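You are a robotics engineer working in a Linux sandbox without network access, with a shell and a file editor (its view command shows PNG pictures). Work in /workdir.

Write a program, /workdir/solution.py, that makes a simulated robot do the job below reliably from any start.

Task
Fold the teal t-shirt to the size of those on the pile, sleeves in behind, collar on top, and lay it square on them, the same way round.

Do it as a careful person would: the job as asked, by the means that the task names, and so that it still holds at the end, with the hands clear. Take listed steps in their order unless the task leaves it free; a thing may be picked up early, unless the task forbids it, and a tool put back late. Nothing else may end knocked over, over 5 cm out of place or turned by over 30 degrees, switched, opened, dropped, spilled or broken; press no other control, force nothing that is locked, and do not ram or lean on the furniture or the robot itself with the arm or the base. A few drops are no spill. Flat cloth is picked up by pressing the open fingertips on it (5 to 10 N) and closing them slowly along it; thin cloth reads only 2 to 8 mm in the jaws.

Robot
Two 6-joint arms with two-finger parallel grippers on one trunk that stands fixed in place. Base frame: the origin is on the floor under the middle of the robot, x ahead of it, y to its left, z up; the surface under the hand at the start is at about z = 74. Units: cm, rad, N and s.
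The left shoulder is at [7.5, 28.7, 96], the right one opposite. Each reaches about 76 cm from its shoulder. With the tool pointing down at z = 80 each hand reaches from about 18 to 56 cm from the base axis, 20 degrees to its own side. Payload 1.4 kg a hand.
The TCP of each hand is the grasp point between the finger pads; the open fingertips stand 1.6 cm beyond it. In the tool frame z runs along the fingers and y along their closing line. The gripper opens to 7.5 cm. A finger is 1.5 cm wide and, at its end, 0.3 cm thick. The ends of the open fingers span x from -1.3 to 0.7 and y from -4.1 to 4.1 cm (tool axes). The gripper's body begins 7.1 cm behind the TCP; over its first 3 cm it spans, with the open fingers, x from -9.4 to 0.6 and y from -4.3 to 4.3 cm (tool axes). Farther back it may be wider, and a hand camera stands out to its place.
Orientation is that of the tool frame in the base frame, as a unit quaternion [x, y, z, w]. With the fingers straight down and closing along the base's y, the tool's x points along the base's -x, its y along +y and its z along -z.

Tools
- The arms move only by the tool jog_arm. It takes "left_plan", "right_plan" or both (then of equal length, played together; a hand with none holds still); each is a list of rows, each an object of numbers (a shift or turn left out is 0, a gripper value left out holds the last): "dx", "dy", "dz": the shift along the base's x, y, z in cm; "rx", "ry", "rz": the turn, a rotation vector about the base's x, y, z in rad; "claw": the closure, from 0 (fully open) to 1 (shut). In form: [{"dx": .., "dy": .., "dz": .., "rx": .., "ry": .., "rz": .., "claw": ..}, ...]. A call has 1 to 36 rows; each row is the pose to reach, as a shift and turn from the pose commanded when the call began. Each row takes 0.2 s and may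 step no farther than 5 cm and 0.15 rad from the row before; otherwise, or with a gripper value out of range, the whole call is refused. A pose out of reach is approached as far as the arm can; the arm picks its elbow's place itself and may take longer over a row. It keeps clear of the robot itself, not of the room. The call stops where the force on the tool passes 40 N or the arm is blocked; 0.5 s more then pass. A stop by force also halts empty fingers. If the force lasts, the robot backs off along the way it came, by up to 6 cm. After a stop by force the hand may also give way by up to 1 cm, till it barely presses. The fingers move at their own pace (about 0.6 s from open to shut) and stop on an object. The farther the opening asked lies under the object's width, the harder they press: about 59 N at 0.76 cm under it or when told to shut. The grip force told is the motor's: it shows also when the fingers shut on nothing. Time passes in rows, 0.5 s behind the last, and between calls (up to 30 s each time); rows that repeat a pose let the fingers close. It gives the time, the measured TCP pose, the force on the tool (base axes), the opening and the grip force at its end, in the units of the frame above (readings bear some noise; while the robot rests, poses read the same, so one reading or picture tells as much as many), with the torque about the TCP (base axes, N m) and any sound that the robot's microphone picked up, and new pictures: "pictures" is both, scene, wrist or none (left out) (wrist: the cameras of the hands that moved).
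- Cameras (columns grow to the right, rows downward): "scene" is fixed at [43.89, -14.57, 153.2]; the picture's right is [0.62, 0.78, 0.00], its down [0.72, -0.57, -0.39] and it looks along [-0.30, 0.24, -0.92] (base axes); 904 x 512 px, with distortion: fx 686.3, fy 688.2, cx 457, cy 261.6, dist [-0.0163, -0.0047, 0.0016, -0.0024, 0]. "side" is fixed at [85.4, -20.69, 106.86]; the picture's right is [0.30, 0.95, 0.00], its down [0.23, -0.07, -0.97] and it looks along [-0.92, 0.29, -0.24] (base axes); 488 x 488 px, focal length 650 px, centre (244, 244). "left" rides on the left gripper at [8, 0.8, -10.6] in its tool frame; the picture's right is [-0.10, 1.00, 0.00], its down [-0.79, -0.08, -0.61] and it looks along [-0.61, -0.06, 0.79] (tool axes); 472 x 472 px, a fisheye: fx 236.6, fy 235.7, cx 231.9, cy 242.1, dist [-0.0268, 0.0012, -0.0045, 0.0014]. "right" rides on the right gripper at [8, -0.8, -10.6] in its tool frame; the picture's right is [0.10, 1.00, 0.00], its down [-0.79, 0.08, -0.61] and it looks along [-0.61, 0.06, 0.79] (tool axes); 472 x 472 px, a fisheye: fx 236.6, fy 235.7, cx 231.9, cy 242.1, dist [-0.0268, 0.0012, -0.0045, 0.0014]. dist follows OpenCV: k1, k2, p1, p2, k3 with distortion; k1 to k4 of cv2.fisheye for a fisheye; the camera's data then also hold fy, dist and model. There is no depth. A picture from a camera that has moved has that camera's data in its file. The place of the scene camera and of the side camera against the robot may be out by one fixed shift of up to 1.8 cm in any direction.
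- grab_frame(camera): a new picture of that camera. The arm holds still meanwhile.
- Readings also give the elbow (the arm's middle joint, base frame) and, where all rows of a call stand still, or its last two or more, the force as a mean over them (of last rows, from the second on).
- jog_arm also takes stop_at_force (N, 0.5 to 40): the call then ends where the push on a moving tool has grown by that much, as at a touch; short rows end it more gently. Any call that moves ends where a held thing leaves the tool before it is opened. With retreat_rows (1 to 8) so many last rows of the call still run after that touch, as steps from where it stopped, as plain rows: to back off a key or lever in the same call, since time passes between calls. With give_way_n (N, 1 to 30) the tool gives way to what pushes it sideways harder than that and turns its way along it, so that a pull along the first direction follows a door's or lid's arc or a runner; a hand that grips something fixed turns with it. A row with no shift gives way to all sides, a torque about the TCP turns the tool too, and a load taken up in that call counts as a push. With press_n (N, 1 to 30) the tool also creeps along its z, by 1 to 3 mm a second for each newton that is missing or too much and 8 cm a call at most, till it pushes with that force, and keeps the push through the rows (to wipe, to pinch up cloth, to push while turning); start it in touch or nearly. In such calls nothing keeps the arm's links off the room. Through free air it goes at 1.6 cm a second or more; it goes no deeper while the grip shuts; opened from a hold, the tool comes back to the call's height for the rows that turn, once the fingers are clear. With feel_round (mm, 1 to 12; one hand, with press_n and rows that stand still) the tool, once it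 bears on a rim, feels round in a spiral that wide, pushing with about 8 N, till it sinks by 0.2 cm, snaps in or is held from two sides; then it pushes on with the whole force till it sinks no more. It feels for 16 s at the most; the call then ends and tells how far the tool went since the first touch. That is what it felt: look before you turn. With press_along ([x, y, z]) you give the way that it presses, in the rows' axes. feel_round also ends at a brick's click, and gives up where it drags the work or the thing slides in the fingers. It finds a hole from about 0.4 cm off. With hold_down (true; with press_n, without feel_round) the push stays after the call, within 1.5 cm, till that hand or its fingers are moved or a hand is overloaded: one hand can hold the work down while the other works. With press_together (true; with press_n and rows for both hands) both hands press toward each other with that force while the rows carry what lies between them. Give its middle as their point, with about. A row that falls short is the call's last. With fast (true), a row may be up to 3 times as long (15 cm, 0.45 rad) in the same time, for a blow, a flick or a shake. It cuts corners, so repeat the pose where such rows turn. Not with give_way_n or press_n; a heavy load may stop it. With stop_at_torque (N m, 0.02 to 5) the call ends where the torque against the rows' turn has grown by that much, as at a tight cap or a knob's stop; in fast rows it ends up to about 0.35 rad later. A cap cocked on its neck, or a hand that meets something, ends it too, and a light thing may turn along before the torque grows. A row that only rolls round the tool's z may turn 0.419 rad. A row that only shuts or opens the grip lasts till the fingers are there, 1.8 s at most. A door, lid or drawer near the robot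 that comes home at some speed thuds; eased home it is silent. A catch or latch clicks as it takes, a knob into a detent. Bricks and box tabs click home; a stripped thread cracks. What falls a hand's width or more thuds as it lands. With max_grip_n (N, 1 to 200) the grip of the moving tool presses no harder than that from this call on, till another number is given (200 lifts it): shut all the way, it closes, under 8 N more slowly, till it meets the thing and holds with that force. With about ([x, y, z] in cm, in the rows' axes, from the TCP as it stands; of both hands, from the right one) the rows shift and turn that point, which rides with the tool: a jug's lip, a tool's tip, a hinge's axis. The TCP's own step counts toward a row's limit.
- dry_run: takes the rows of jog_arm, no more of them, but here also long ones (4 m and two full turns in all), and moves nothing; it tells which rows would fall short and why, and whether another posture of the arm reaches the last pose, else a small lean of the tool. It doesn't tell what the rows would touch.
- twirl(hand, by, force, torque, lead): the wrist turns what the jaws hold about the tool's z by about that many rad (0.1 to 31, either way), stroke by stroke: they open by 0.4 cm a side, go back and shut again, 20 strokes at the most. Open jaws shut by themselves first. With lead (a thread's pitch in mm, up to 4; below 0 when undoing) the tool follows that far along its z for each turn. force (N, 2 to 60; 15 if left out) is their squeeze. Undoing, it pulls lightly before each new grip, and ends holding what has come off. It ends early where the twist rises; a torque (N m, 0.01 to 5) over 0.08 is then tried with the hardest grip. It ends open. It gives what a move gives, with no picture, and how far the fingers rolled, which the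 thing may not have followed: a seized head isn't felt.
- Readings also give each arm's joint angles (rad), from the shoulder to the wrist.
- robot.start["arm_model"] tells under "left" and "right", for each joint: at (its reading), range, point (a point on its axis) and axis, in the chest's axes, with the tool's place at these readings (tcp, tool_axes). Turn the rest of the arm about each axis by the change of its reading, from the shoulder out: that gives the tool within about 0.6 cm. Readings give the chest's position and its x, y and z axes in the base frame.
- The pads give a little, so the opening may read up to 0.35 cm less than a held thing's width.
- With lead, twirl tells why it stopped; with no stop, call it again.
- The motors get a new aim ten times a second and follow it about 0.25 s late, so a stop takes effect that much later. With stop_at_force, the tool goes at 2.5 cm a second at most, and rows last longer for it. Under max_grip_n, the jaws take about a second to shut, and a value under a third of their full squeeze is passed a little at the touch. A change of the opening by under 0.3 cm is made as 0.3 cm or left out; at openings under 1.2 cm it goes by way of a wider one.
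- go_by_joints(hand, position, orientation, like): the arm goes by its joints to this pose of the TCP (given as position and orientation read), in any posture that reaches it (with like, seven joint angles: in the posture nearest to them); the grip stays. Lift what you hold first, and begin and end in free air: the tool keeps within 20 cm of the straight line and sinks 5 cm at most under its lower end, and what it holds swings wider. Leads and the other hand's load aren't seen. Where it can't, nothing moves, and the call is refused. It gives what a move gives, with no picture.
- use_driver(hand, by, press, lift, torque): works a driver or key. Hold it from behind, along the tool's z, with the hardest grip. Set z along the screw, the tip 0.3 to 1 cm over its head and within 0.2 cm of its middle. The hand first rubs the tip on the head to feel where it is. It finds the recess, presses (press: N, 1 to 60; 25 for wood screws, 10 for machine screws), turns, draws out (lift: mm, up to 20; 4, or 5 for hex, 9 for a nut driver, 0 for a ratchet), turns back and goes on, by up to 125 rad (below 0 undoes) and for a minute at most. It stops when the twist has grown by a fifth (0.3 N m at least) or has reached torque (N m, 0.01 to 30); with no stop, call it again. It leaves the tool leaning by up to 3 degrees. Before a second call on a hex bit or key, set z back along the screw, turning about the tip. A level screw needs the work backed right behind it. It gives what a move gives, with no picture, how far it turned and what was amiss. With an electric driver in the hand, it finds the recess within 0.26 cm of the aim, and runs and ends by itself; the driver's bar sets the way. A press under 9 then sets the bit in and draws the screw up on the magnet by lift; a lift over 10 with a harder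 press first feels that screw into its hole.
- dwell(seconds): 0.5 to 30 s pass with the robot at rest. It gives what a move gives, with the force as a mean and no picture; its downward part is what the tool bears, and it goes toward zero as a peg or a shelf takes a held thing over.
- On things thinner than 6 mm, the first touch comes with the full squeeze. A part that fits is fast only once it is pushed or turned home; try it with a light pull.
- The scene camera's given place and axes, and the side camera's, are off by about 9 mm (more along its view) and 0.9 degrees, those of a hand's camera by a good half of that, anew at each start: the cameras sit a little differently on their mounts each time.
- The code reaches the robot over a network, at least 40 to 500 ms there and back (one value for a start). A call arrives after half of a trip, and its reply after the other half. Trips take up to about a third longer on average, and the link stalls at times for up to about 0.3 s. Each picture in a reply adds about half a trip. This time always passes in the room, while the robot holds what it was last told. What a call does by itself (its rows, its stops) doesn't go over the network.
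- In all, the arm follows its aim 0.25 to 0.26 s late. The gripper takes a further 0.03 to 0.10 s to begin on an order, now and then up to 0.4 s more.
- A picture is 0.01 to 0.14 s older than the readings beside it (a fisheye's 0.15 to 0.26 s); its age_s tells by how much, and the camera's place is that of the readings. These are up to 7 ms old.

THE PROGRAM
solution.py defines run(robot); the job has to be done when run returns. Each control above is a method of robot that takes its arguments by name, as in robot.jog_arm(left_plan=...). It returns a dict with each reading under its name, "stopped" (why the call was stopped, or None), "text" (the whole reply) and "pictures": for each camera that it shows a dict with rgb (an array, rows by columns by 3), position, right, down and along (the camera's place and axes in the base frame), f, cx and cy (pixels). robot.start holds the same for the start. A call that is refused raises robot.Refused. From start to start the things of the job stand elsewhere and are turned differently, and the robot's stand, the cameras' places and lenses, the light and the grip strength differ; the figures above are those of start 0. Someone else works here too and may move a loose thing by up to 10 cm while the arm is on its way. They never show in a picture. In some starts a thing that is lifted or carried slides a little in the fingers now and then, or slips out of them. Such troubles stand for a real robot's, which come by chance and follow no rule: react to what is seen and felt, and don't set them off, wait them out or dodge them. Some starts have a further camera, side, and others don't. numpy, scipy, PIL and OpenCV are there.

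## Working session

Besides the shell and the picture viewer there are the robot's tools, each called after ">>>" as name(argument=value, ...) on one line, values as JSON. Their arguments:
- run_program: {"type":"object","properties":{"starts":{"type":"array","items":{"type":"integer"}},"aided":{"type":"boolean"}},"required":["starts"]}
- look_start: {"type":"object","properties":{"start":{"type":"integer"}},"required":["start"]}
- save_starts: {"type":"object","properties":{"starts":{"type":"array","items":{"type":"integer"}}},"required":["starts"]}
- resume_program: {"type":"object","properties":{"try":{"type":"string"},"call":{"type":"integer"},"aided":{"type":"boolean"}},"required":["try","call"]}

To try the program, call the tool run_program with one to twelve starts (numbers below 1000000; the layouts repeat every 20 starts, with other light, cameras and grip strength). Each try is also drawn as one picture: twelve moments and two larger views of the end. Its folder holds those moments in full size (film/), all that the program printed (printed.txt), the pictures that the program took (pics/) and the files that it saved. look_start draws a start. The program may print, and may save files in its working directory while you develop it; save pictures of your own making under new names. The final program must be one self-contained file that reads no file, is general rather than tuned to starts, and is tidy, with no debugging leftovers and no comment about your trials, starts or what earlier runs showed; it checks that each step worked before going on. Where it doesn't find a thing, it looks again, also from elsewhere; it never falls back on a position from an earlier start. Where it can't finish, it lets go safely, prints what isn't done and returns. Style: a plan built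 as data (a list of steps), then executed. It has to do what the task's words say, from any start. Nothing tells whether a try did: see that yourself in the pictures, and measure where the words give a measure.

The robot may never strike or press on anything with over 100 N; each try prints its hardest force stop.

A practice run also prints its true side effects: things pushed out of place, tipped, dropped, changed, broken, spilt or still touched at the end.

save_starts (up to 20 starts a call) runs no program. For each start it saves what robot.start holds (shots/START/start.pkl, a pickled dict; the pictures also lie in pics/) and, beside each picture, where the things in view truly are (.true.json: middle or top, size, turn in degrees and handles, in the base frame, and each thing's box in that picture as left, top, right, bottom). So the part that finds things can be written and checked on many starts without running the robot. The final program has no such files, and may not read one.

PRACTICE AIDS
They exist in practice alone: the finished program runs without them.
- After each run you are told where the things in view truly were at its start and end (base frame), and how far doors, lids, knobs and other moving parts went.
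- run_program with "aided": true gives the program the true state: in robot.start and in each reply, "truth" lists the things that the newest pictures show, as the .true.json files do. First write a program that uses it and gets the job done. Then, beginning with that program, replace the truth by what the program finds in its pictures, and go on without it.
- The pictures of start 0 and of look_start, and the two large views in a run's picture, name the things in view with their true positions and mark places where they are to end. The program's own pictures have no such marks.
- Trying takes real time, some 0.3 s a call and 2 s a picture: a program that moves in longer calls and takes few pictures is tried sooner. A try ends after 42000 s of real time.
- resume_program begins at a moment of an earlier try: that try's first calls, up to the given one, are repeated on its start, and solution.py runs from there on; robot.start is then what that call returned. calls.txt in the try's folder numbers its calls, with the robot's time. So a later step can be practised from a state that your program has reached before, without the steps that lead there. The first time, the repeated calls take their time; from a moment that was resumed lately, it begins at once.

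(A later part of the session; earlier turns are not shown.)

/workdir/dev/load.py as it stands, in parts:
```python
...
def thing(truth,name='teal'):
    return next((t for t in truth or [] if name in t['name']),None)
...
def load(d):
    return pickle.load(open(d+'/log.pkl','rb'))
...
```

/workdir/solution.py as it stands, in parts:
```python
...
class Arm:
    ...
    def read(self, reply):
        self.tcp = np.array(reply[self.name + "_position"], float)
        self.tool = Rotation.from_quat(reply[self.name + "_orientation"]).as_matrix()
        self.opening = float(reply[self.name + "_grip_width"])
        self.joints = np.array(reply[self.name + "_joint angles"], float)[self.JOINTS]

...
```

```bash
cd /workdir; ls runs | awk -F_ '{print $1}' | uniq -c; cat dev/final.py dev/zr.py dev/zs.py dev/zt.py dev/zp.py dev/lg.sh
```

```text
      1 002
      1 003
      2 004
     12 005
      8 006
     12 007
      4 008
     12 009
      2 010
     12 011
     12 012
     12 013
     12 014
     12 015
      3 016
      2 017
     12 018
     12 019
exec(open('dev/load.py').read())
# final.py out run cols where: first packet view of that step for each start, over the pile
out,run,cols=sys.argv[1],sys.argv[2],int(sys.argv[3]); ims=[]; which=int(sys.argv[4]) if len(sys.argv)>4 else 0
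for d in sorted(glob.glob(f'runs/{run}_*'),key=lambda d:int(d.split('start')[-1])):
    if not os.path.exists(d+'/log.pkl'): continue
    L=load(d); I=[i for i,e in enumerate(L) if e['kind']=='view' and 'look_at_packet' in e['where']]
    if not I: continue
    i=I[which]; e=L[i]; trs=[x['reply'].get('truth') for x in L[:i] if 'reply' in x]; t=thing(trs[-1]); y=next(thing(tr,'yellow t') for tr in trs[::-1] if thing(tr,'yellow t'))
    c=np.round(y['centre'][:2]); B=[c[0]-19,c[0]+19,c[1]-17,c[1]+17,9]
    im=ortho(mkview(e),79.2,B); F=Frame(np.array(y['centre'][:2]),y['yaw']+90)
    line(im,B,[F.point(a*11.45,b*9.45) for a,b in((1,1),(1,-1),(-1,-1),(-1,1))])
    txt=''
    if t:
        for p in t['own_corners']+[t['neck']]: dot(im,B,p,r=2)
        line(im,B,t['corners'],(0,0,255)); txt=f" top {t['top_z']}"
    cv2.putText(im,d.split('start')[-1]+txt,(30,18),0,0.6,(255,0,0),2); ims.append(im)
sheet(ims,cols,out)
exec(open('dev/load.py').read())
# zr.py H cam:idx,cam:idx cols starts...: film frames, one strip per start ('spy' = last view)
H=int(sys.argv[1]); want=[w.split(':') for w in sys.argv[2].split(',')]; ims=[]
for d in sorted(sum((glob.glob('runs/'+a) for a in sys.argv[4:]),[]),key=lambda d:int(d.split('start')[-1])):
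    if not os.path.exists(d+'/log.pkl'): continue
    L=load(d); E=[e for e in L if e['kind']=='jog_arm' and e['reply'].get('pictures') and 'spy' not in e['where']]
    if not any('look_at_packet' in e['where'] for e in L): continue
    for c,i in want:
        if c=='spy': P=[e['data']['rgb'] for e in L if e['kind']=='view' and 'spy' in e['where']]; rgb=P[int(i)] if P else None
        else: rgb=E[int(i)]['reply']['pictures'][c]['rgb'] if int(i)<len(E) else None
        if rgb is None: ims.append(np.zeros((H,H,3),np.uint8)); continue
        im=np.uint8((rgb[...,::-1]/255.)**0.75*255)
        m=tealness(cv2.blur(rgb,(5,5)))>1.5; r,q=np.nonzero(m); h=min(im.shape[:2]) if c=='scene' else 200 if c=='spy' else 330
        x=int(np.clip((np.median(q) if len(q) else 0)-h/2,0,im.shape[1]-h)); y=int(np.clip((np.median(r) if len(r) else 0)-h/2,0,im.shape[0]-h)); im=np.ascontiguousarray(im[y:y+h,x:x+h][::-1,::-1] if c!='scene' else im[y:y+h,x:x+h])
        im=cv2.resize(im,(H,H),interpolation=cv2.INTER_AREA if H<h else cv2.INTER_CUBIC); cv2.putText(im,f"{d.split('start')[-1]} {i} {c}",(3,14),0,0.5,(0,255,255),1); ims.append(im)
sheet(ims,int(sys.argv[3]),'view/s.jpg')
exec(open('dev/load.py').read())
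# zs.py H cams idx starts...: film frames of the last step
H=int(sys.argv[1]); cams=sys.argv[2].split(','); idx=[int(i) for i in sys.argv[3].split(',')]; ims=[]
for d in sys.argv[4:]:
    L=load(glob.glob('runs/'+d)[0]); E=[e for e in L if e['kind']=='jog_arm' and e['reply'].get('pictures') and 'spy' not in e['where']]
    for c in cams:
        for i in idx:
            if i>=len(E) or c not in E[i]['reply']['pictures']: ims.append(np.zeros((H,H,3),np.uint8)); continue
            p=E[i]['reply']['pictures'][c]; im=np.uint8((p['rgb'][...,::-1]/255.)**0.75*255)
            m=tealness(cv2.blur(p['rgb'],(5,5)))>1.5; r,q=np.nonzero(m); h=min(im.shape[:2]) if c=='scene' else 330
            x=int(np.clip((np.mean(q) if len(q) else 0)-h/2,0,im.shape[1]-h)); y=int(np.clip((np.mean(r) if len(r) else 0)-h/2,0,im.shape[0]-h)); im=np.ascontiguousarray(im[y:y+h,x:x+h])
            im=cv2.resize(im,(H,H),interpolation=cv2.INTER_AREA); cv2.putText(im,f"{d[-4:]} {i} {c}",(3,14),0,0.5,(0,255,255),1); ims.append(im)
sheet(ims,len(idx),'view/s.jpg')
exec(open('dev/load.py').read())
# zt.py run: true hem corners / sleeve tips / neck in the pile's frame (s from near edge, t to the right) at each filmed moment
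for d in sorted(glob.glob(f'runs/{sys.argv[1]}_*'),key=lambda d:int(d.split('start')[-1])):
    if not os.path.exists(d+'/log.pkl'): continue
    L=load(d); Z=[i for i,e in enumerate(L) if e.get('tag')=='zfold']
    if not Z: continue
    y=None
    for e in L[:Z[0]]:
        y=thing(e.get('reply',{}).get('truth'),'yellow t') or y
    F=Frame(np.array(y['centre'][:2]),y['yaw']+90); F=Frame(F.point(-11.45,0),F.angle)
    z=L[Z[0]]; pl=Frame(*z['place']); E=[e for e in L[Z[0]:] if e['kind']=='jog_arm' and e['reply'].get('pictures')]
    print(d[-4:],'place err',F.local(pl.origin),round(pl.angle-F.angle),'half %.1f hang %.1f'%(z['half'],z['hang']),list(E[0]['reply']['pictures']) if E else '')
    for i in map(int,sys.argv[2].split(',')):
        if i>=len(E): continue
        r=E[i]['reply']; t=thing(r.get('truth'))
        f=lambda p:'(%5.1f %5.1f %4.1f)'%(*F.local(np.array(p[:2])),p[2]-78.2)
        if t: print('  ',i,'L',f(r['left_position']),'R',f(r['right_position']),'hem',f(t['own_corners'][0]),f(t['own_corners'][1]),'neck',f(t['neck']))
exec(open('dev/load.py').read())
# zp.py run step cols B: survey map before a step's pinch, with planned fingers (red) and those read after the descent (blue) and closing (yellow), slip added
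run,step,cols=sys.argv[1],sys.argv[2],int(sys.argv[3]); a=list(map(float,sys.argv[4].split(','))); B=a[:5]; ims=[]
for d in sorted(glob.glob(f'runs/{run}_*'),key=lambda d:int(d.split('start')[-1])):
    if not os.path.exists(d+'/log.pkl'): continue
    L=load(d); I=[i for i,e in enumerate(L) if e.get('tag')=='slip' and step in e['where']]
    if not I: continue
    v=[e for e in L[:I[0]] if e['kind']=='view' and 'look_at_shirt' in e['where']][-1]; im=ortho(mkview(v),a[5],B)
    J=[e for e in L[I[0]:] if e['kind']=='jog_arm' and 'pinch' in e['where'] and step in e['where']]
    M=[e for e in L[I[0]:] if e.get('tag')=='miss' and 'pinch' in e['where'] and step in e['where']]; txt=d.split('start')[-1]
    for i in I[:2]:
        e=L[i]; g=Goal(*e['goal']); n=e['name']
        for k in (-1,1): dot(im,B,g.tip+k*g.tool[:,1]*g.opening/2,(0,0,255))
        if len(M)>1:
            for k in (-1,1): dot(im,B,g.tip+M[-2][n]+k*g.tool[:,1]*g.opening/2,(255,0,0),2)
            dot(im,B,g.tip+M[-1][n],(0,255,255))
            txt+=f" | {n[0]} slip {e['slip']} d{e['doubt']:.2f} z {M[-2][n][2]:.1f} {M[-1][n][2]:.1f} w {J[-1]['reply'][n+'_grip_width']}"
    print(txt,len(J)); cv2.putText(im,d.split('start')[-1],(30,18),0,0.6,(255,0,0),2); ims.append(im)
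sheet(ims,cols,'view/m.jpg')
# lg.sh run_start tailcount
grep -v '^ *File\|^    \|^Trace\|variant' /workdir/runs/$1/log.txt | sed 's/real=[0-9]* //; s/stop=None//; s#/move/jog##; s/jog_arm //; s/grab_frame/GF/' | tail -$2 | cut -c1-${3:-260}
```

View /workdir/start0/pics/000_scene.png

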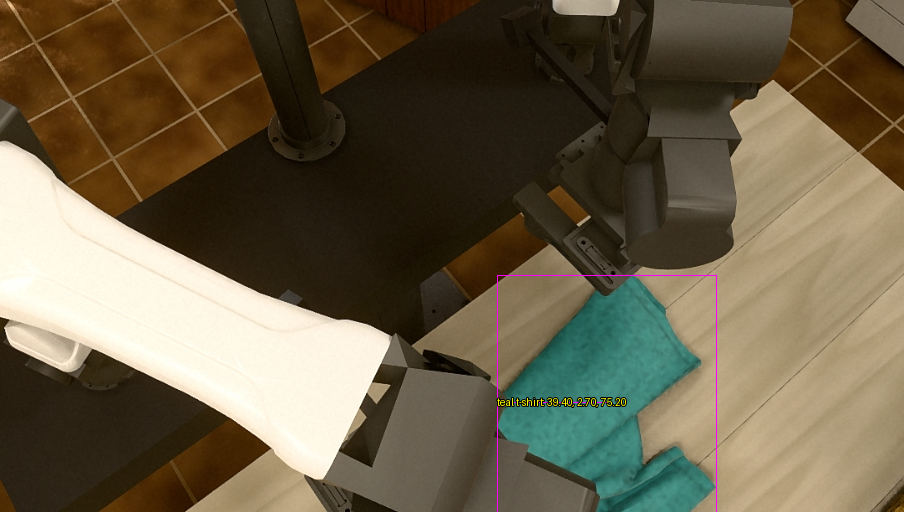

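```bash
cd /workdir; python dev/final.py view/f19.jpg 019 4; python dev/final.py view/f18.jpg 018 4; cat dev/load.py; ls runs/019_start2515 runs/019_start2515/film | head -40; du -sh runs; df -h /workdir | tail -1
```

```text
import sys,pickle,glob,time,os,json
sys.path.insert(0,'dev')
exec(''.join(open(f).read() for f in sorted(glob.glob('src/[a-e]_*.py'))))
np.set_printoptions(precision=1,suppress=True,linewidth=200)
def ortho(v,z,B):
    import geo
    cam=dict(rgb=v.rgb,position=v.place,right=v.axes[0],down=v.axes[1],along=v.axes[2],f=v.focal[0],fy=v.focal[1],cx=v.centre[0],cy=v.centre[1],dist=v.dist,model='fisheye')
    im=geo.ortho(cam,*B,z=z); im=np.clip((im/255.)**0.8*255*1.1,0,255).astype(np.uint8)
    return geo.grid(im,*B,step=10)
def dot(im,B,p,c=(0,255,255),r=3): cv2.circle(im,(int((B[3]-p[1])*B[4]),int((B[1]-p[0])*B[4])),r,c,-1)
def line(im,B,P,c=(255,0,0),closed=True): cv2.polylines(im,[np.int32([[(B[3]-p[1])*B[4],(B[1]-p[0])*B[4]] for p in P])],closed,c,1)
def sheet(ims,cols,out):
    ims=list(ims)
    while len(ims)%cols: ims.append(np.zeros_like(ims[0]))
    cv2.imwrite(out,np.vstack([np.hstack(ims[i:i+cols]) for i in range(0,len(ims),cols)]),[1,87])
def thing(truth,name='teal'):
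    return next((t for t in truth or [] if name in t['name']),None)
import solution as _S
def load(d):
    return pickle.load(open(d+'/log.pkl','rb'))
def mkview(e):
    v=View.__new__(View); v.__dict__.update(e['data']); return v
runs/019_start2515:
calls.txt
film
film.png
log.pkl
log.txt
pics
printed.txt
solution.py

runs/019_start2515/film:
00_0s.png
01_11s.png
02_25s.png
03_39s.png
04_50s.png
05_66s.png
06_72s.png
07_84s.png
08_97s.png
09_102s.png
10_109s.png
11_118s.png
3.7G	runs
/dev/vda        252G  5.3G   76G   7% /
```

View /workdir/view/f19.jpg

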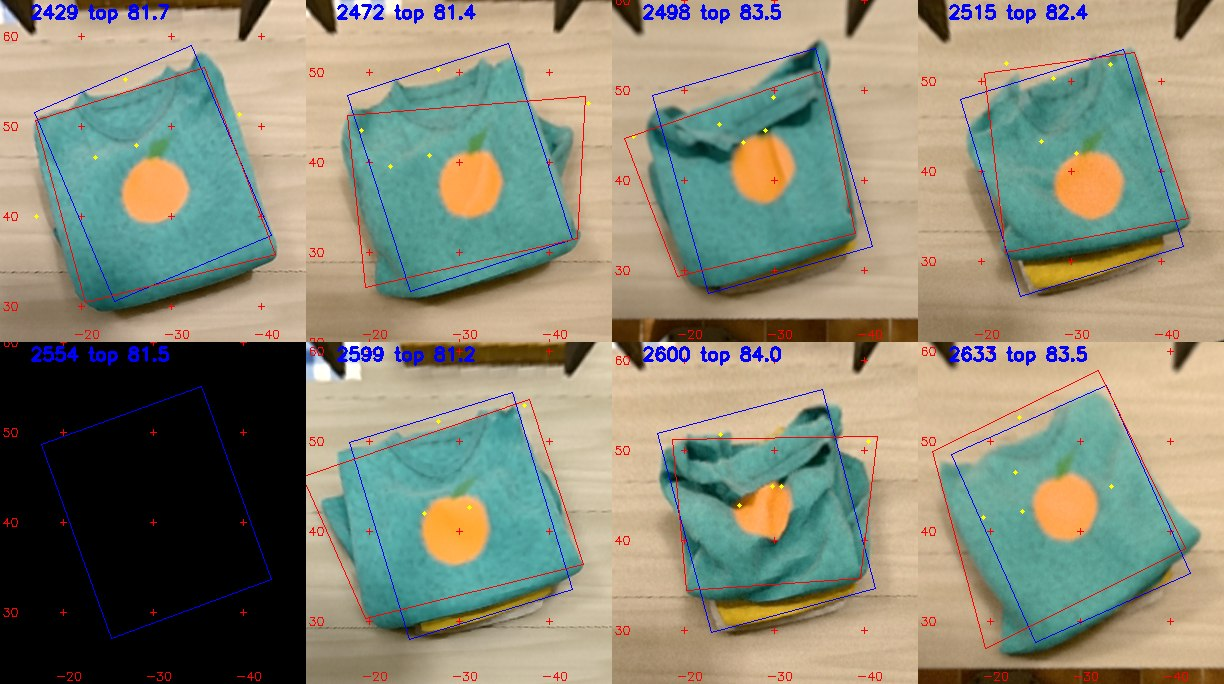

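View /workdir/view/f18.jpg

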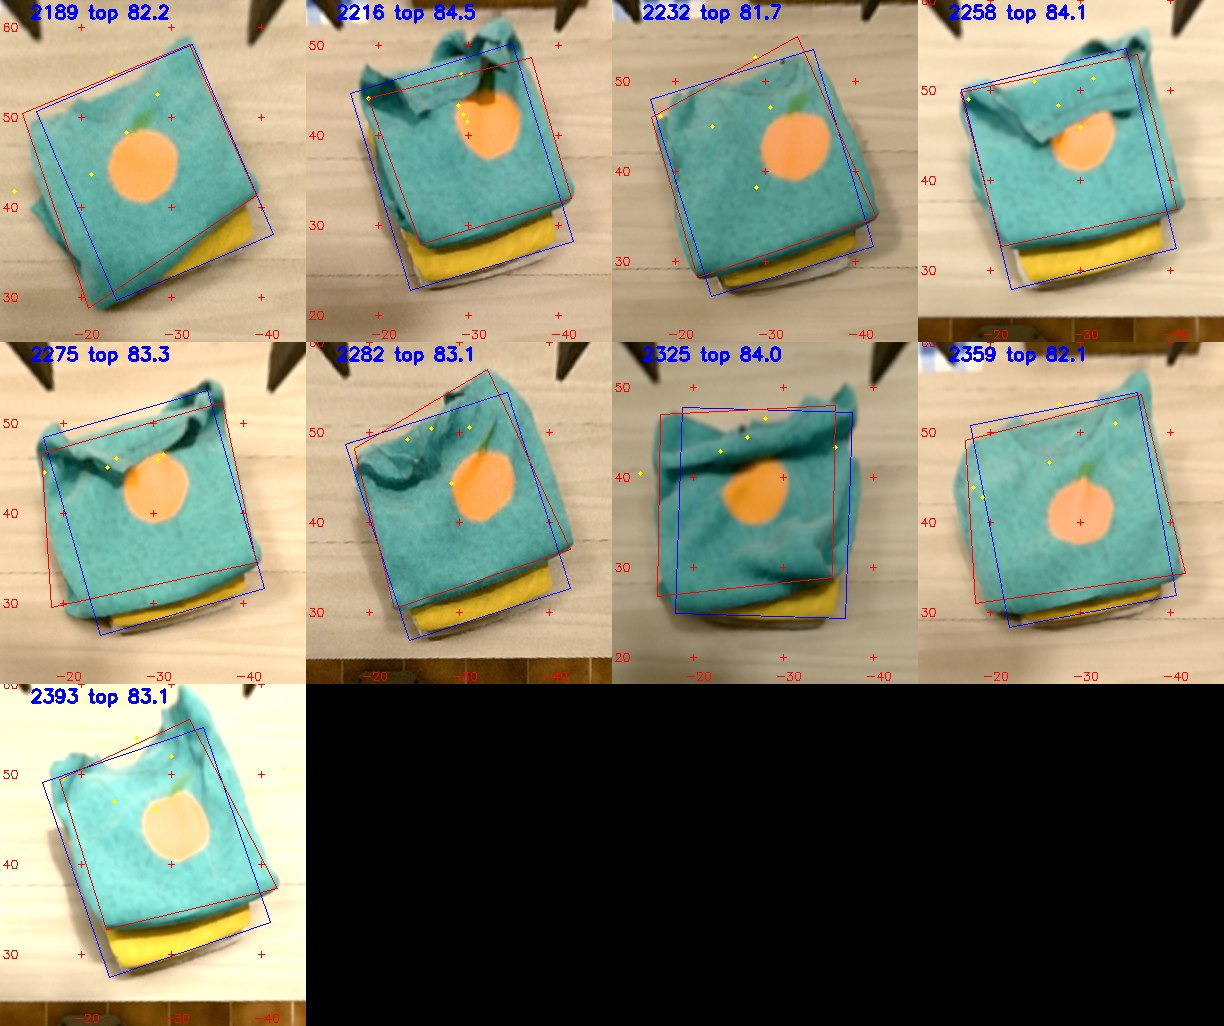

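```bash
cd /workdir; python dev/final.py view/f15.jpg 015 4; grep -h "variant" runs/015_*/log.txt | grep -o "'steps': [^]]*]" ; ls -d runs/015*; python dev/zr.py 250 scene:0,scene:1,scene:2,scene:3,scene:4,scene:5 6 '019_start2515' '019_start2429' '019_start2498' '019_start2599'
```

```text
'steps': ['fold_in_half', 'bring_pile_near', 'turn_over']
'steps': ['fold_in_half', 'bring_pile_near', 'turn_over']
'steps': ['fold_in_half', 'bring_pile_near', 'turn_over']
'steps': ['fold_in_half', 'bring_pile_near', 'turn_over']
'steps': ['fold_in_half', 'bring_pile_near', 'turn_over']
'steps': ['fold_in_half', 'bring_pile_near', 'turn_over']
'steps': ['fold_in_half', 'bring_pile_near', 'turn_over']
'steps': ['fold_in_half', 'bring_pile_near', 'turn_over']
'steps': ['fold_in_half', 'bring_pile_near', 'turn_over']
'steps': ['fold_in_half', 'bring_pile_near', 'turn_over']
'steps': ['bring_pile_near', 'z_fold']
'steps': ['bring_pile_near', 'z_fold']
runs/015_start1684
runs/015_start1718
runs/015_start1735
runs/015_start1740
runs/015_start1772
runs/015_start1782
runs/015_start1814
runs/015_start1831
runs/015_start1847
runs/015_start1863
runs/015_start1889
runs/015_start1916
```

View /workdir/view/f15.jpg

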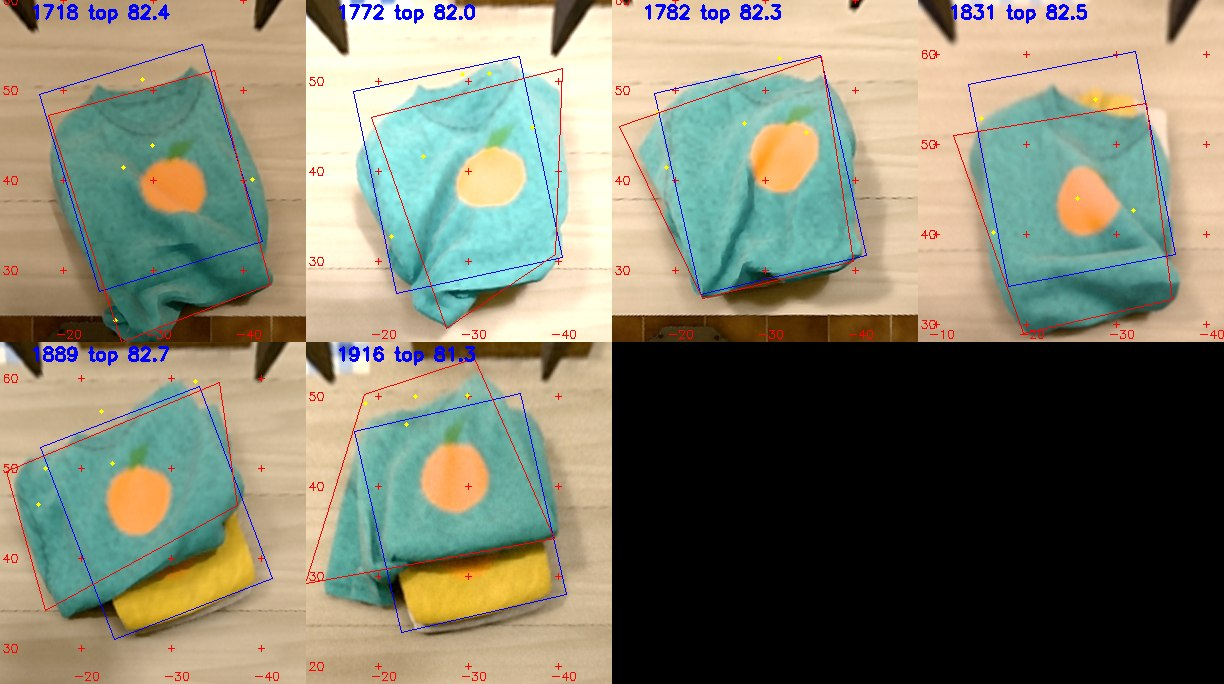

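View /workdir/runs/019_start2515/film.png

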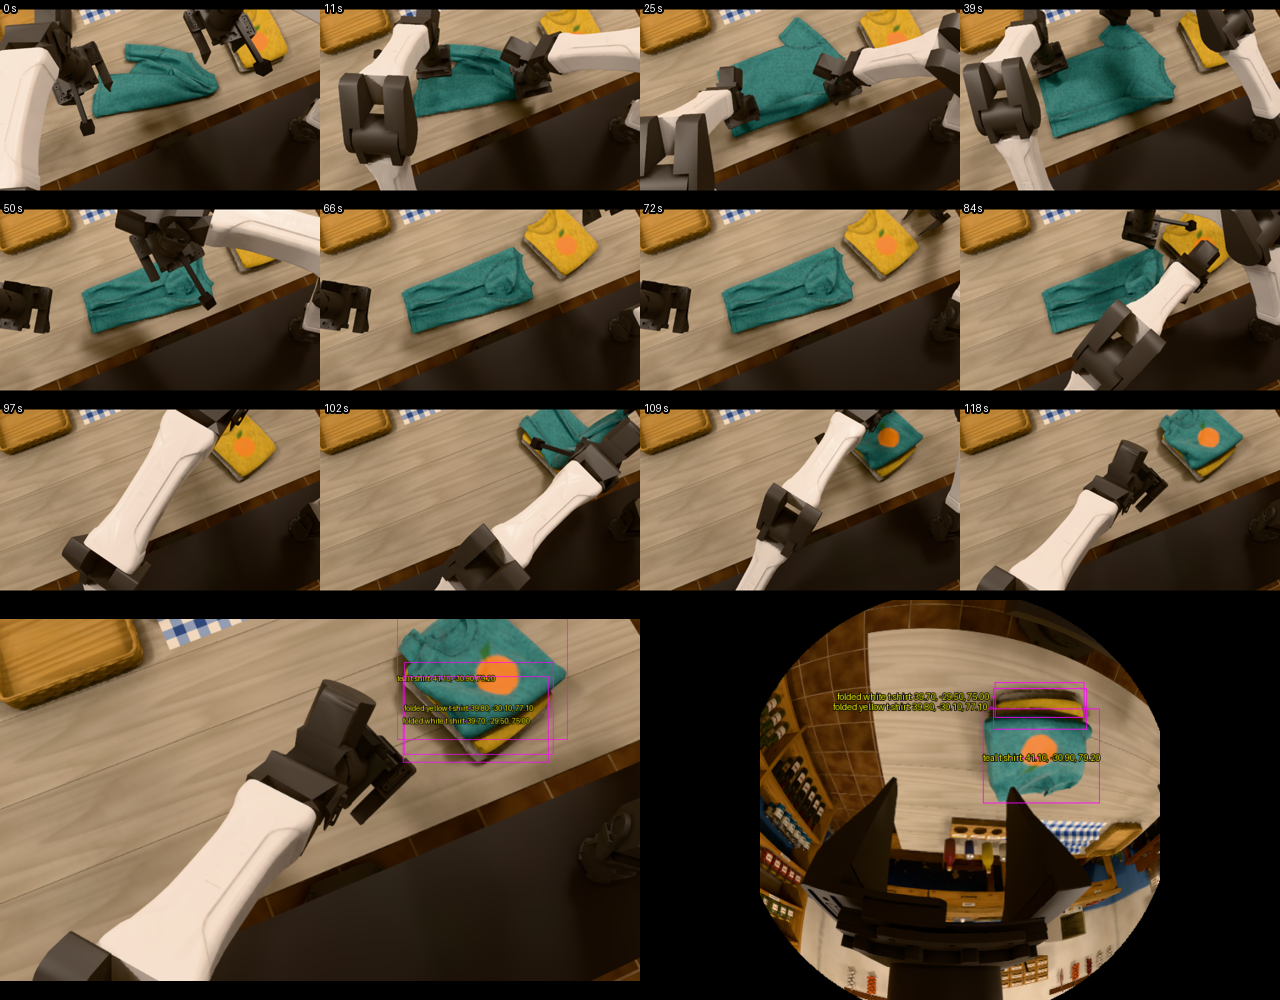

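```bash
cd /workdir; for d in runs/015_*; do echo $d $(tail -1 $d/printed.txt | cut -c1-100) $(grep -A0 "chosen\|held" $d/log.txt | cut -c5-110 | sed -n 3,4p | tr '\n' ' '); done; cat dev/maps.py; grep -n "^L1\|^R1\|^L[0-9]\|^R[0-9]\|^V = " -A3 runs/015_start1718/solution.py | cut -c1-250 | head -50
```

```text
runs/015_start1684 <run_path>.OutOfReach: the arms would be in each other's way held {'widths': {'left': 0.25, 'right': 0.2}}
runs/015_start1718 held {'widths': {'left': 0.24, 'right': 0.15}}
runs/015_start1735 <run_path>.OutOfReach: the arms would be in each other's way held {'widths': {'left': 0.25, 'right': 0.22}}
runs/015_start1740 <run_path>.OutOfReach: the arms would be in each other's way held {'widths': {'left': 0.23, 'right': 0.21}}
runs/015_start1772 held {'widths': {'left': 0.27, 'right': 0.23}}
runs/015_start1782 held {'widths': {'left': 0.23, 'right': 0.2}}
runs/015_start1814 <run_path>.OutOfReach: the arms would be in each other's way held {'widths': {'left': 0.28, 'right': 0.2}}
runs/015_start1831 held {'widths': {'left': 0.24, 'right': 0.15}}
runs/015_start1847 <run_path>.OutOfReach: the arms would be in each other's way held {'widths': {'left': 0.27, 'right': 0.24}}
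runs/015_start1863 <run_path>.OutOfReach: the arms would be in each other's way held {'widths': {'left': 0.26, 'right': 0.21}}
runs/015_start1889 held {'widths': {'left': 0.25, 'right': 0.1}}
runs/015_start1916 held {'widths': {'left': 0.26, 'right': 0.45}}
exec(open('dev/load.py').read())
# maps.py out run where cols [B,z] : last survey view of that step for each start
out,run,where,cols=sys.argv[1],sys.argv[2],sys.argv[3],int(sys.argv[4]); ims=[]
a=list(map(float,(sys.argv[5] if len(sys.argv)>5 else '20,64,-26,29,7,74.6').split(','))); B=a[:5]
for d in sorted(glob.glob(f'runs/{run}_*'),key=lambda d:int(d.split('start')[-1])):
    if not os.path.exists(d+'/log.pkl'): continue
    L=load(d); I=[i for i,e in enumerate(L) if e['kind']=='view' and where in e['where'] and 'survey' in e['where'] and 'look_at_pile' not in e['where']]
    if not I: continue
    e=L[I[0]]; im=ortho(mkview(e),a[5],B); t=thing(L[I[0]-1]['reply'].get('truth'))
    if t:
        for p in t['own_corners']+[t['neck']]: dot(im,B,p,r=2)
    cv2.putText(im,d.split('start')[-1],(30,18),0,0.6,(255,0,0),2); ims.append(im)
sheet(ims,cols,out)
936:L1 = ((-25, 0, -25), (0, 32, -80), 1.0, 2.0)
937:L3 = ((-90, 30, -109), (-90, 36, -105), 0.8, 1.0)
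938:L4 = ((-45, 12, -45), (-15, 32, -80), 1.5, 1.8)
939:R1 = ((58, 28, 55), (0, 30, 95), 1.3, 1.0)
940:R5 = ((70, 30, 62), (0, 30, 95), 1.3, 1.0)
941:R6 = ((80, 33, 68), (-15, 30, 95), 1.3, 1.0)
942:R3 = ((82, 33, 68), (82, 38, 70), 0.8, 1.0)
943-LA = ((45, 10, -45), -50, (20, 40, 40, 20))
944-LA2 = ((55, 14, -45), -50, (25, 40, 40, 0))
945-LB = ((-50, 22, -50), -95, (25, 40, 40, 30))
--
961:V = dict(arch=1.5, open=3.5, brush=3.5, y=-14.5, hem=(-2.2, 5.8, 3.7), sh=(2, 1, 0.7), out=28, back=2,
962-         cuff=(1.0, -1.0), grab=1.5, loss=1.3, farlean=25, edges=(9.8, 9.6), fopen=4.5, fhem=(2.0, 0.6), fz=2.2,
963-         hopen=4.5, lands=8, hz=3.5, hshift=-0.5, rise=0.7, steps=T, reach=68.5, pstep=2.0,
964-         lefts=(LA, LA2, LB, LE), rights=(RA, RA0, RD), deep=1.5, inward=1.8, wide=4.5, beyond=4.5, stop=1.0, tz=3.0, tbrush=1, tstep=4.0,
```

```bash
cd /workdir; python dev/maps.py view/m.jpg 015 fold_in_half 4 20,52,-24,16,8,75.5; for s in 1684 1735 1740 1814 1847 1863; do grep -v "variant" runs/015_start$s/log.txt | grep -B1 -A0 "in fold_in_half\|in turn_over\|in slide" | grep "in fold_in\|in turn_o\|in slide" | cut -c1-150; done; sed -n 936,980p runs/015_start1718/solution.py | cut -c1-200 | tail -16
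```

```text
  File "solution.py", line 890, in turn_over
  File "solution.py", line 890, in turn_over
  File "solution.py", line 890, in turn_over
  File "solution.py", line 890, in turn_over
  File "solution.py", line 890, in turn_over
  File "solution.py", line 795, in fold_in_half
         film=('turn_over', 'z_fold'))
ZV = dict(steps=Z, lefts=(ZL, ZL2), rights=(ZR, ZR2), reach=66, beyond=1, deep=1.5, inward=1.8)
VARIANTS = [dict(),
            dict(lefts=(LB, LB2, LA, LE)),
            dict(lefts=(LD, LB, LA, LE), rights=(RB, RA, RA0, RD), deep=1.0, inward=1.2),
            dict(lefts=(LC, LA2, LB, LE), rights=(RD, RA, RA0), deep=1.2, inward=2.0),
            dict(lefts=(LE, LB, LA2), rights=(RD, RA, RA0), deep=1.0, inward=2.5),
            dict(rights=(RC, RB, RA, RA0), deep=0.8, inward=1.5, wide=4.0),
            dict(rights=(RB, RA, RA0), deep=0.8, inward=2.5, stop=0),
            dict(deep=2.2, inward=2.2, wide=5.5, stop=0, tz=4),
            dict(stop=0, tz=2.0, beyond=3),
            dict(lefts=(LB, LB2, LA, LE), rights=(RB, RA, RA0), stop=0.5, tz=5, tbrush=0.5),
            ZV, dict(ZV, inward=3.5, deep=2)]

# ---- development harness
import os, pickle, time, traceback, sys
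```

View /workdir/view/m.jpg

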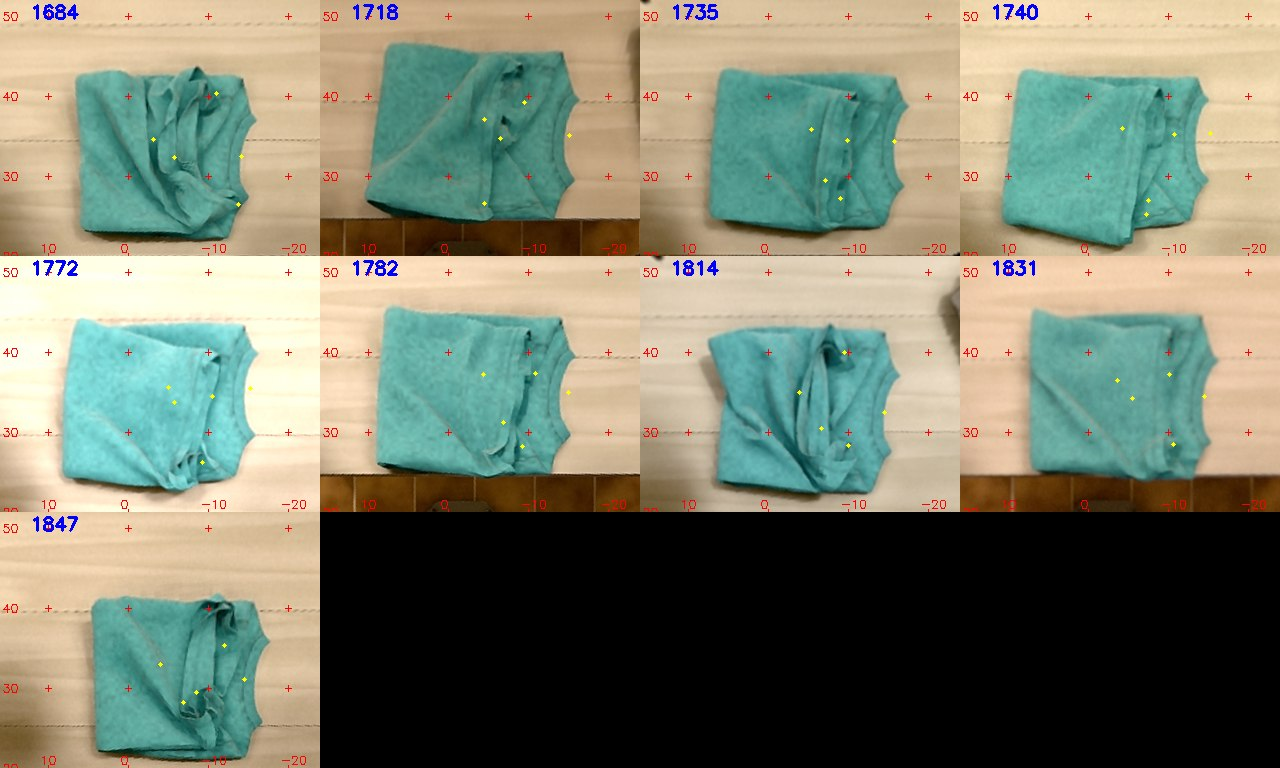

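```bash
cd /workdir; python - <<'E'
exec(open('dev/load.py').read())
for d in ['runs/019_start2515','runs/019_start2429','runs/018_start2232']:
    L=load(d); tr=[e['reply'].get('truth') for e in L if 'reply' in e and thing(e['reply'].get('truth'))]
    print(thing(tr[-1])); 
print(thing(tr[-1],'yellow t'))
E
python dev/zt.py 018 1,2 | cut -c1-170; python dev/zt.py 019 1,2 | cut -c1-170; grep -n "^VARIANTS" -B8 -A14 runs/018_start2232/solution.py | cut -c1-220
```

```text
{'name': 'teal t-shirt', 'centre': [41.1, -30.9, 79.2], 'corners': [[34.7, -43.0, 79.7], [53.2, -37.0, 76.6], [50.8, -20.4, 76.0], [30.9, -22.7, 78.9]], 'top_z': 82.4, 'own_corners': [[52.0, -22.8, 77.8], [51.8, -34.4, 79.7], [43.3, -26.7, 78.6], [42.0, -30.6, 79.1]], 'lies_open': 0.29, 'neck': [50.3, -28.0, 78.9]}
{'name': 'teal t-shirt', 'centre': [42.2, -27.9, 78.8], 'corners': [[35.7, -41.6, 79.0], [56.5, -33.7, 80.7], [50.6, -14.9, 79.8], [30.4, -20.5, 77.9]], 'top_z': 81.7, 'own_corners': [[40.0, -15.0, 74.2], [51.3, -37.6, 76.9], [47.8, -26.2, 78.3], [46.5, -21.6, 78.9]], 'lies_open': 0.38, 'neck': [55.2, -24.9, 78.3]}
{'name': 'teal t-shirt', 'centre': [40.7, -29.9, 79.3], 'corners': [[34.8, -42.4, 79.1], [54.9, -33.6, 77.0], [46.0, -17.4, 78.4], [28.2, -22.5, 79.4]], 'top_z': 81.7, 'own_corners': [[46.1, -18.4, 78.0], [47.1, -30.6, 79.0], [44.9, -24.2, 78.8], [38.2, -29.0, 79.5]], 'lies_open': 0.32, 'neck': [52.6, -28.9, 76.4]}
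{'name': 'folded yellow t-shirt', 'centre': [39.8, -29.7, 77.1], 'size': [18.9, 22.9, 2.1], 'yaw': -73.0, 'tilt': 0, 'foot_top_z': [76.1, 78.2]}
2164 place err [-0.5  0.7] 1 half 8.0 hang 38.8 ['scene', 'right', 'left']
2189 place err [-0.6  0.4] 2 half 8.4 hang 38.8 ['scene', 'right', 'left']
   1 L ( 18.1 -10.2 41.2) R ( 17.0   6.6 41.8) hem ( 22.0 -10.8  3.5) ( 26.1   4.8  6.0) neck ( 15.4  -0.4 41.7)
   2 L (  0.5  -9.1 23.1) R ( -0.5   8.2 23.0) hem ( 15.4 -15.6 -4.0) ( 19.3   4.3  1.4) neck ( -2.6   0.8 23.4)
2216 place err [-0.5  0.3] 1 half 7.0 hang 38.8 ['scene', 'right', 'left']
   1 L ( 16.8  -6.3 41.8) R ( 17.0   6.5 42.4) hem ( 23.8  -3.1  2.4) ( 21.7   2.4  5.9) neck ( 16.2   2.3 37.8)
   2 L ( -1.2  -5.3 23.0) R ( -0.2   7.8 23.2) hem ( 21.7  -7.6  0.0) ( 21.3   3.1  0.9) neck ( -2.5   2.4 20.0)
2232 place err [-0.5  1. ] 2 half 7.2 hang 39.5 ['scene', 'right', 'left']
   1 L ( 16.9  -6.7 41.6) R ( 17.0   5.9 42.7) hem ( 23.3  -2.1  3.2) ( 24.2   6.3  6.9) neck ( 16.3   2.4 38.3)
   2 L ( -1.2  -5.0 23.0) R ( -0.4   7.4 23.4) hem ( 20.7  -9.0 -0.2) ( 17.9   2.8  1.2) neck ( -3.0   3.4 19.4)
2258 place err [-0.7  0.7] 1 half 8.6 hang 38.8 ['scene', 'right', 'left']
   1 L ( 16.5  -8.7 41.6) R ( 16.4   8.2 41.8) hem ( 26.5  -7.1  4.5) ( 23.2   2.6  5.4) neck ( 15.3   2.4 38.0)
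   2 L ( -1.4  -8.2 22.8) R ( -0.9   9.4 23.3) hem ( 21.8  -9.1 -3.1) ( 21.2   2.5  1.9) neck ( -3.4   2.5 20.5)
2275 place err [-0.8  0.4] 1 half 7.7 hang 38.5 ['scene', 'right', 'left']
   1 L ( 18.8  -9.3 40.2) R ( 16.8   6.1 41.3) hem ( 19.4  -9.9  1.9) ( 24.0   5.6  6.2) neck ( 15.6  -0.2 40.6)
   2 L ( -2.1  -8.5 22.6) R ( -3.7   7.3 23.0) hem ( 19.1 -10.9 -4.0) ( 17.5   3.2  1.8) neck ( -6.1   0.8 22.1)
2282 place err [-0.5  0.3] 1 half 6.7 hang 38.2 ['scene', 'right', 'left']
   1 L ( 16.7  -7.0 40.5) R ( 17.1   6.4 41.4) hem ( 23.1  -4.5  1.9) ( 25.6   5.7  6.4) neck ( 14.9   2.2 37.5)
   2 L ( -1.0  -6.7 22.8) R ( -0.1   7.1 23.1) hem ( 22.2  -8.2  0.2) ( 20.6   4.3  1.6) neck ( -3.9   1.9 19.8)
2314 place err [-0.7  0.4] 1 half 6.4 hang 36.5 ['scene', 'right', 'left']
2325 place err [-1.1  0.6] 2 half 7.7 hang 38.8 ['scene', 'right', 'left']
   1 L ( 16.5  -8.9 41.5) R ( 16.3   5.7 42.4) hem ( 24.4  -6.5  6.1) ( 24.3   2.3  6.4) neck ( 13.9  -0.3 39.9)
   2 L ( -1.0  -8.1 23.0) R ( -1.2   6.3 23.1) hem ( 15.3 -13.8 -3.5) ( 19.0   7.7  1.1) neck ( -4.7   0.2 21.0)
2359 place err [-0.7  1.1] 4 half 8.8 hang 39.6 ['scene', 'right', 'left']
   1 L ( 14.9  -9.9 42.2) R ( 15.4   7.9 42.7) hem ( 19.8  -8.3  2.4) ( 22.9   7.2  4.3) neck ( 13.7   0.9 40.5)
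   2 L ( -1.3  -8.2 22.6) R ( -0.2   9.7 22.7) hem ( 16.0 -10.4 -4.0) ( 20.2   6.6  1.9) neck ( -2.8   1.8 21.0)
2363 place err [-0.9  0.1] 2 half 7.7 hang 39.8 ['scene', 'right', 'left']
   1 L ( 17.2  -5.5 41.7) R ( 18.8   7.1 42.2) hem ( 21.3  -3.4  1.1) ( 27.7  10.5  4.8) neck ( 18.7   3.4 35.0)
2393 place err [-0.8  0.2] 2 half 7.0 hang 38.1 ['scene', 'right', 'left']
   1 L ( 15.6  -7.2 41.0) R ( 15.8   5.7 41.1) hem ( 25.2  -5.5  3.3) ( 23.0   5.8  5.0) neck ( 15.0   0.9 37.8)
   2 L ( -2.4  -6.8 22.5) R ( -1.5   6.8 23.5) hem ( 22.7  -7.0  0.2) ( 21.0   4.7  1.2) neck ( -3.6   1.2 20.5)
2404 place err [-0.2  0. ] 0 half 8.4 hang 38.7 
2429 place err [-0.2 -0.2] 0 half 8.6 hang 38.9 ['scene', 'right', 'left']
   1 L ( 20.6  -9.9 41.1) R ( 18.8   6.4 42.4) hem ( 28.9  -9.8  6.2) ( 28.2  -0.5  7.2) neck ( 18.2  -0.6 39.8)
   2 L (  0.5  -9.8 22.2) R ( -0.7   7.7 22.8) hem ( 12.0 -11.8 -4.0) ( 14.1   2.7  1.6) neck ( -2.8  -0.1 20.7)
2456 place err [-0.4 -0. ] 0 half 8.4 hang 37.6 
2472 place err [-0.2  0. ] 0 half 8.5 hang 39.3 ['scene', 'right', 'left']
   1 L ( 15.5  -9.3 41.6) R ( 14.9   7.4 43.7) hem ( 23.0  -5.9  2.9) ( 21.9   7.0  4.6) neck ( 13.8   1.1 39.8)
   2 L ( -1.0  -8.7 22.9) R ( -1.5   8.2 23.3) hem ( 18.9 -10.8 -4.0) ( 17.9   7.4  2.3) neck ( -3.6   0.8 20.5)
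2498 place err [-0.3  0.5] 1 half 8.0 hang 39.3 ['scene', 'right', 'left']
   1 L ( 20.1  -8.4 42.5) R ( 20.9   6.5 43.5) hem ( 30.3  -6.9  6.6) ( 28.7   0.2  7.7) neck ( 19.8   0.7 40.3)
   2 L ( -3.1  -7.3 23.3) R ( -2.2   7.9 23.3) hem ( 19.0 -13.0 -4.0) ( 18.4   1.6  1.6) neck ( -4.7   1.1 21.2)
2515 place err [-0.2  0.3] 2 half 8.8 hang 37.3 ['scene', 'right', 'left']
   1 L ( 23.1  -9.5 38.7) R ( 21.5   7.2 41.3) hem ( 32.1  -3.6  5.1) ( 28.3   2.1  6.1) neck ( 18.9   0.7 39.7)
   2 L ( -0.3  -8.6 20.1) R ( -1.9   8.3 21.8) hem ( 25.0  -3.4 -1.0) ( 21.8   7.5  1.6) neck ( -5.7   1.4 18.4)
2522 place err [-0.4  0.3] 1 half 8.8 hang 39.0 ['scene', 'right', 'left']
2554 place err [-0.2 -0.2] 0 half 8.1 hang 39.3 ['scene', 'right', 'left']
   1 L ( 16.6  -9.5 44.7) R ( 19.2   5.9 41.8) hem ( 26.5 -11.5  5.4) ( 27.1   5.8  5.8) neck ( 18.7   0.2 39.8)
   2 L ( -2.7  -8.0 34.2) R (  0.2   6.3 29.4) hem ( 14.6 -11.9 -3.3) ( 13.7  11.8  0.5) neck ( -1.3   0.5 27.8)
2565 place err [-0.3 -0.1] 0 half 8.9 hang 39.3 
2599 place err [-0.2  0.3] 1 half 8.9 hang 40.2 ['scene', 'right', 'left']
   1 L ( 21.1  -9.1 42.9) R ( 21.2   7.3 43.5) hem ( 31.6  -8.6  5.6) ( 29.3   8.5  4.5) neck ( 20.6   0.9 40.2)
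   2 L ( -2.1  -8.1 24.2) R ( -2.3   8.0 23.8) hem ( 20.2 -15.2 -3.2) ( 19.8  11.6 -4.1) neck ( -4.6   0.7 20.0)
2600 place err [-0.3  0. ] 0 half 8.4 hang 37.7 ['scene', 'right', 'left']
   1 L ( 14.4  -8.0 40.3) R ( 14.3   6.5 43.7) hem ( 21.7   1.1  4.1) ( 22.2   8.1  4.2) neck ( 12.1   1.3 38.0)
   2 L ( -2.0  -6.9 21.9) R ( -1.8   7.3 22.6) hem ( 21.2  -2.0  1.1) ( 20.3  11.4 -0.3) neck ( -5.8   1.1 19.0)
2633 place err [-0.3 -0.2] 0 half 8.5 hang 38.9 ['scene', 'right', 'left']
   1 L ( 18.1  -9.8 42.8) R ( 18.3   6.7 44.1) hem ( 22.6  -8.6  4.2) ( 25.7   9.1  8.4) neck ( 17.8  -0.5 40.2)
   2 L ( -2.7  -9.6 23.4) R ( -1.7   7.4 23.8) hem ( 15.0  -9.2 -3.5) ( 12.2   5.5  1.6) neck ( -3.5  -0.9 21.0)
947-LOW = [(0, 21.5, 0), (3, 17.5, 0), (9.5, 11.5, 0.3), (16, 5.5, 0.8), (19, 3.2, 1)]
948-BACK = [(-3, 21, 0), (3, 18.5, 0), (12, 13, 0.3), (17, 6.5, 0.8), (19, 3.2, 1)]
949-V = dict(arch=1.5, open=3.5, brush=3.5, y=-14.5, hem=(-2.2, 5.8, 3.7), sh=(2, 1, 0.7), out=28, back=2, near=26.5,
950-         cuff=(1.0, -1.0), grab=1.5, loss=1.3, farlean=25, edges=(9.8, 9.6), fopen=4.5, fhem=(2.0, 0.6), fz=2.2,
951-         steps=["bring_pile_near", "z_fold"], reach=64, beyond=-2, pstep=2.0,
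952-         lefts=LEFTS, rights=rights(45), deep=1.5, inward=1.8, wide=4.5, tbrush=1, splay=0,
953-         hem_s=18.5, path=ARC, phi=(45, 45), slack=0,
954-         film=('z_fold',))
955:VARIANTS = [dict(),
956-            dict(phi=(45, 0), path=LOW),
957-            dict(phi=(70, 20), rights=rights(55)),
958-            dict(phi=(70, 20), rights=rights(55), path=LOW, slack=1),
959-            dict(phi=(85, 45), lefts=LEFTS2, rights=rights(75), deep=2.0, inward=1.5),
960-            dict(phi=(25, 0), path=BACK),
961-            dict(phi=(55, 10), inward=3.0, deep=2.5, wide=5.5),
962-            dict(phi=(55, 10), inward=3.0, deep=3.5, wide=4.5, path=LOW),
963-            dict(phi=(55, -20), slack=1.5, splay=30),
964-            dict(phi=(55, 10), inward=1.2, deep=1.0, wide=4.0, hem_s=17, splay=30),
965-            dict(phi=(55, 30), hem_s=21, path=BACK),
966-            dict(phi=(70, 0), inward=2.5, deep=2.2, lefts=LEFTS2, rights=rights(75), slack=0.5)]
967-
968-# ---- development harness
969-import os, pickle, time, traceback, sys
```

```bash
cd /workdir; python dev/maps.py view/m.jpg 019 fold_far_side 4 20,48,-20,8,11,75.3
```

```text
(no output)
```

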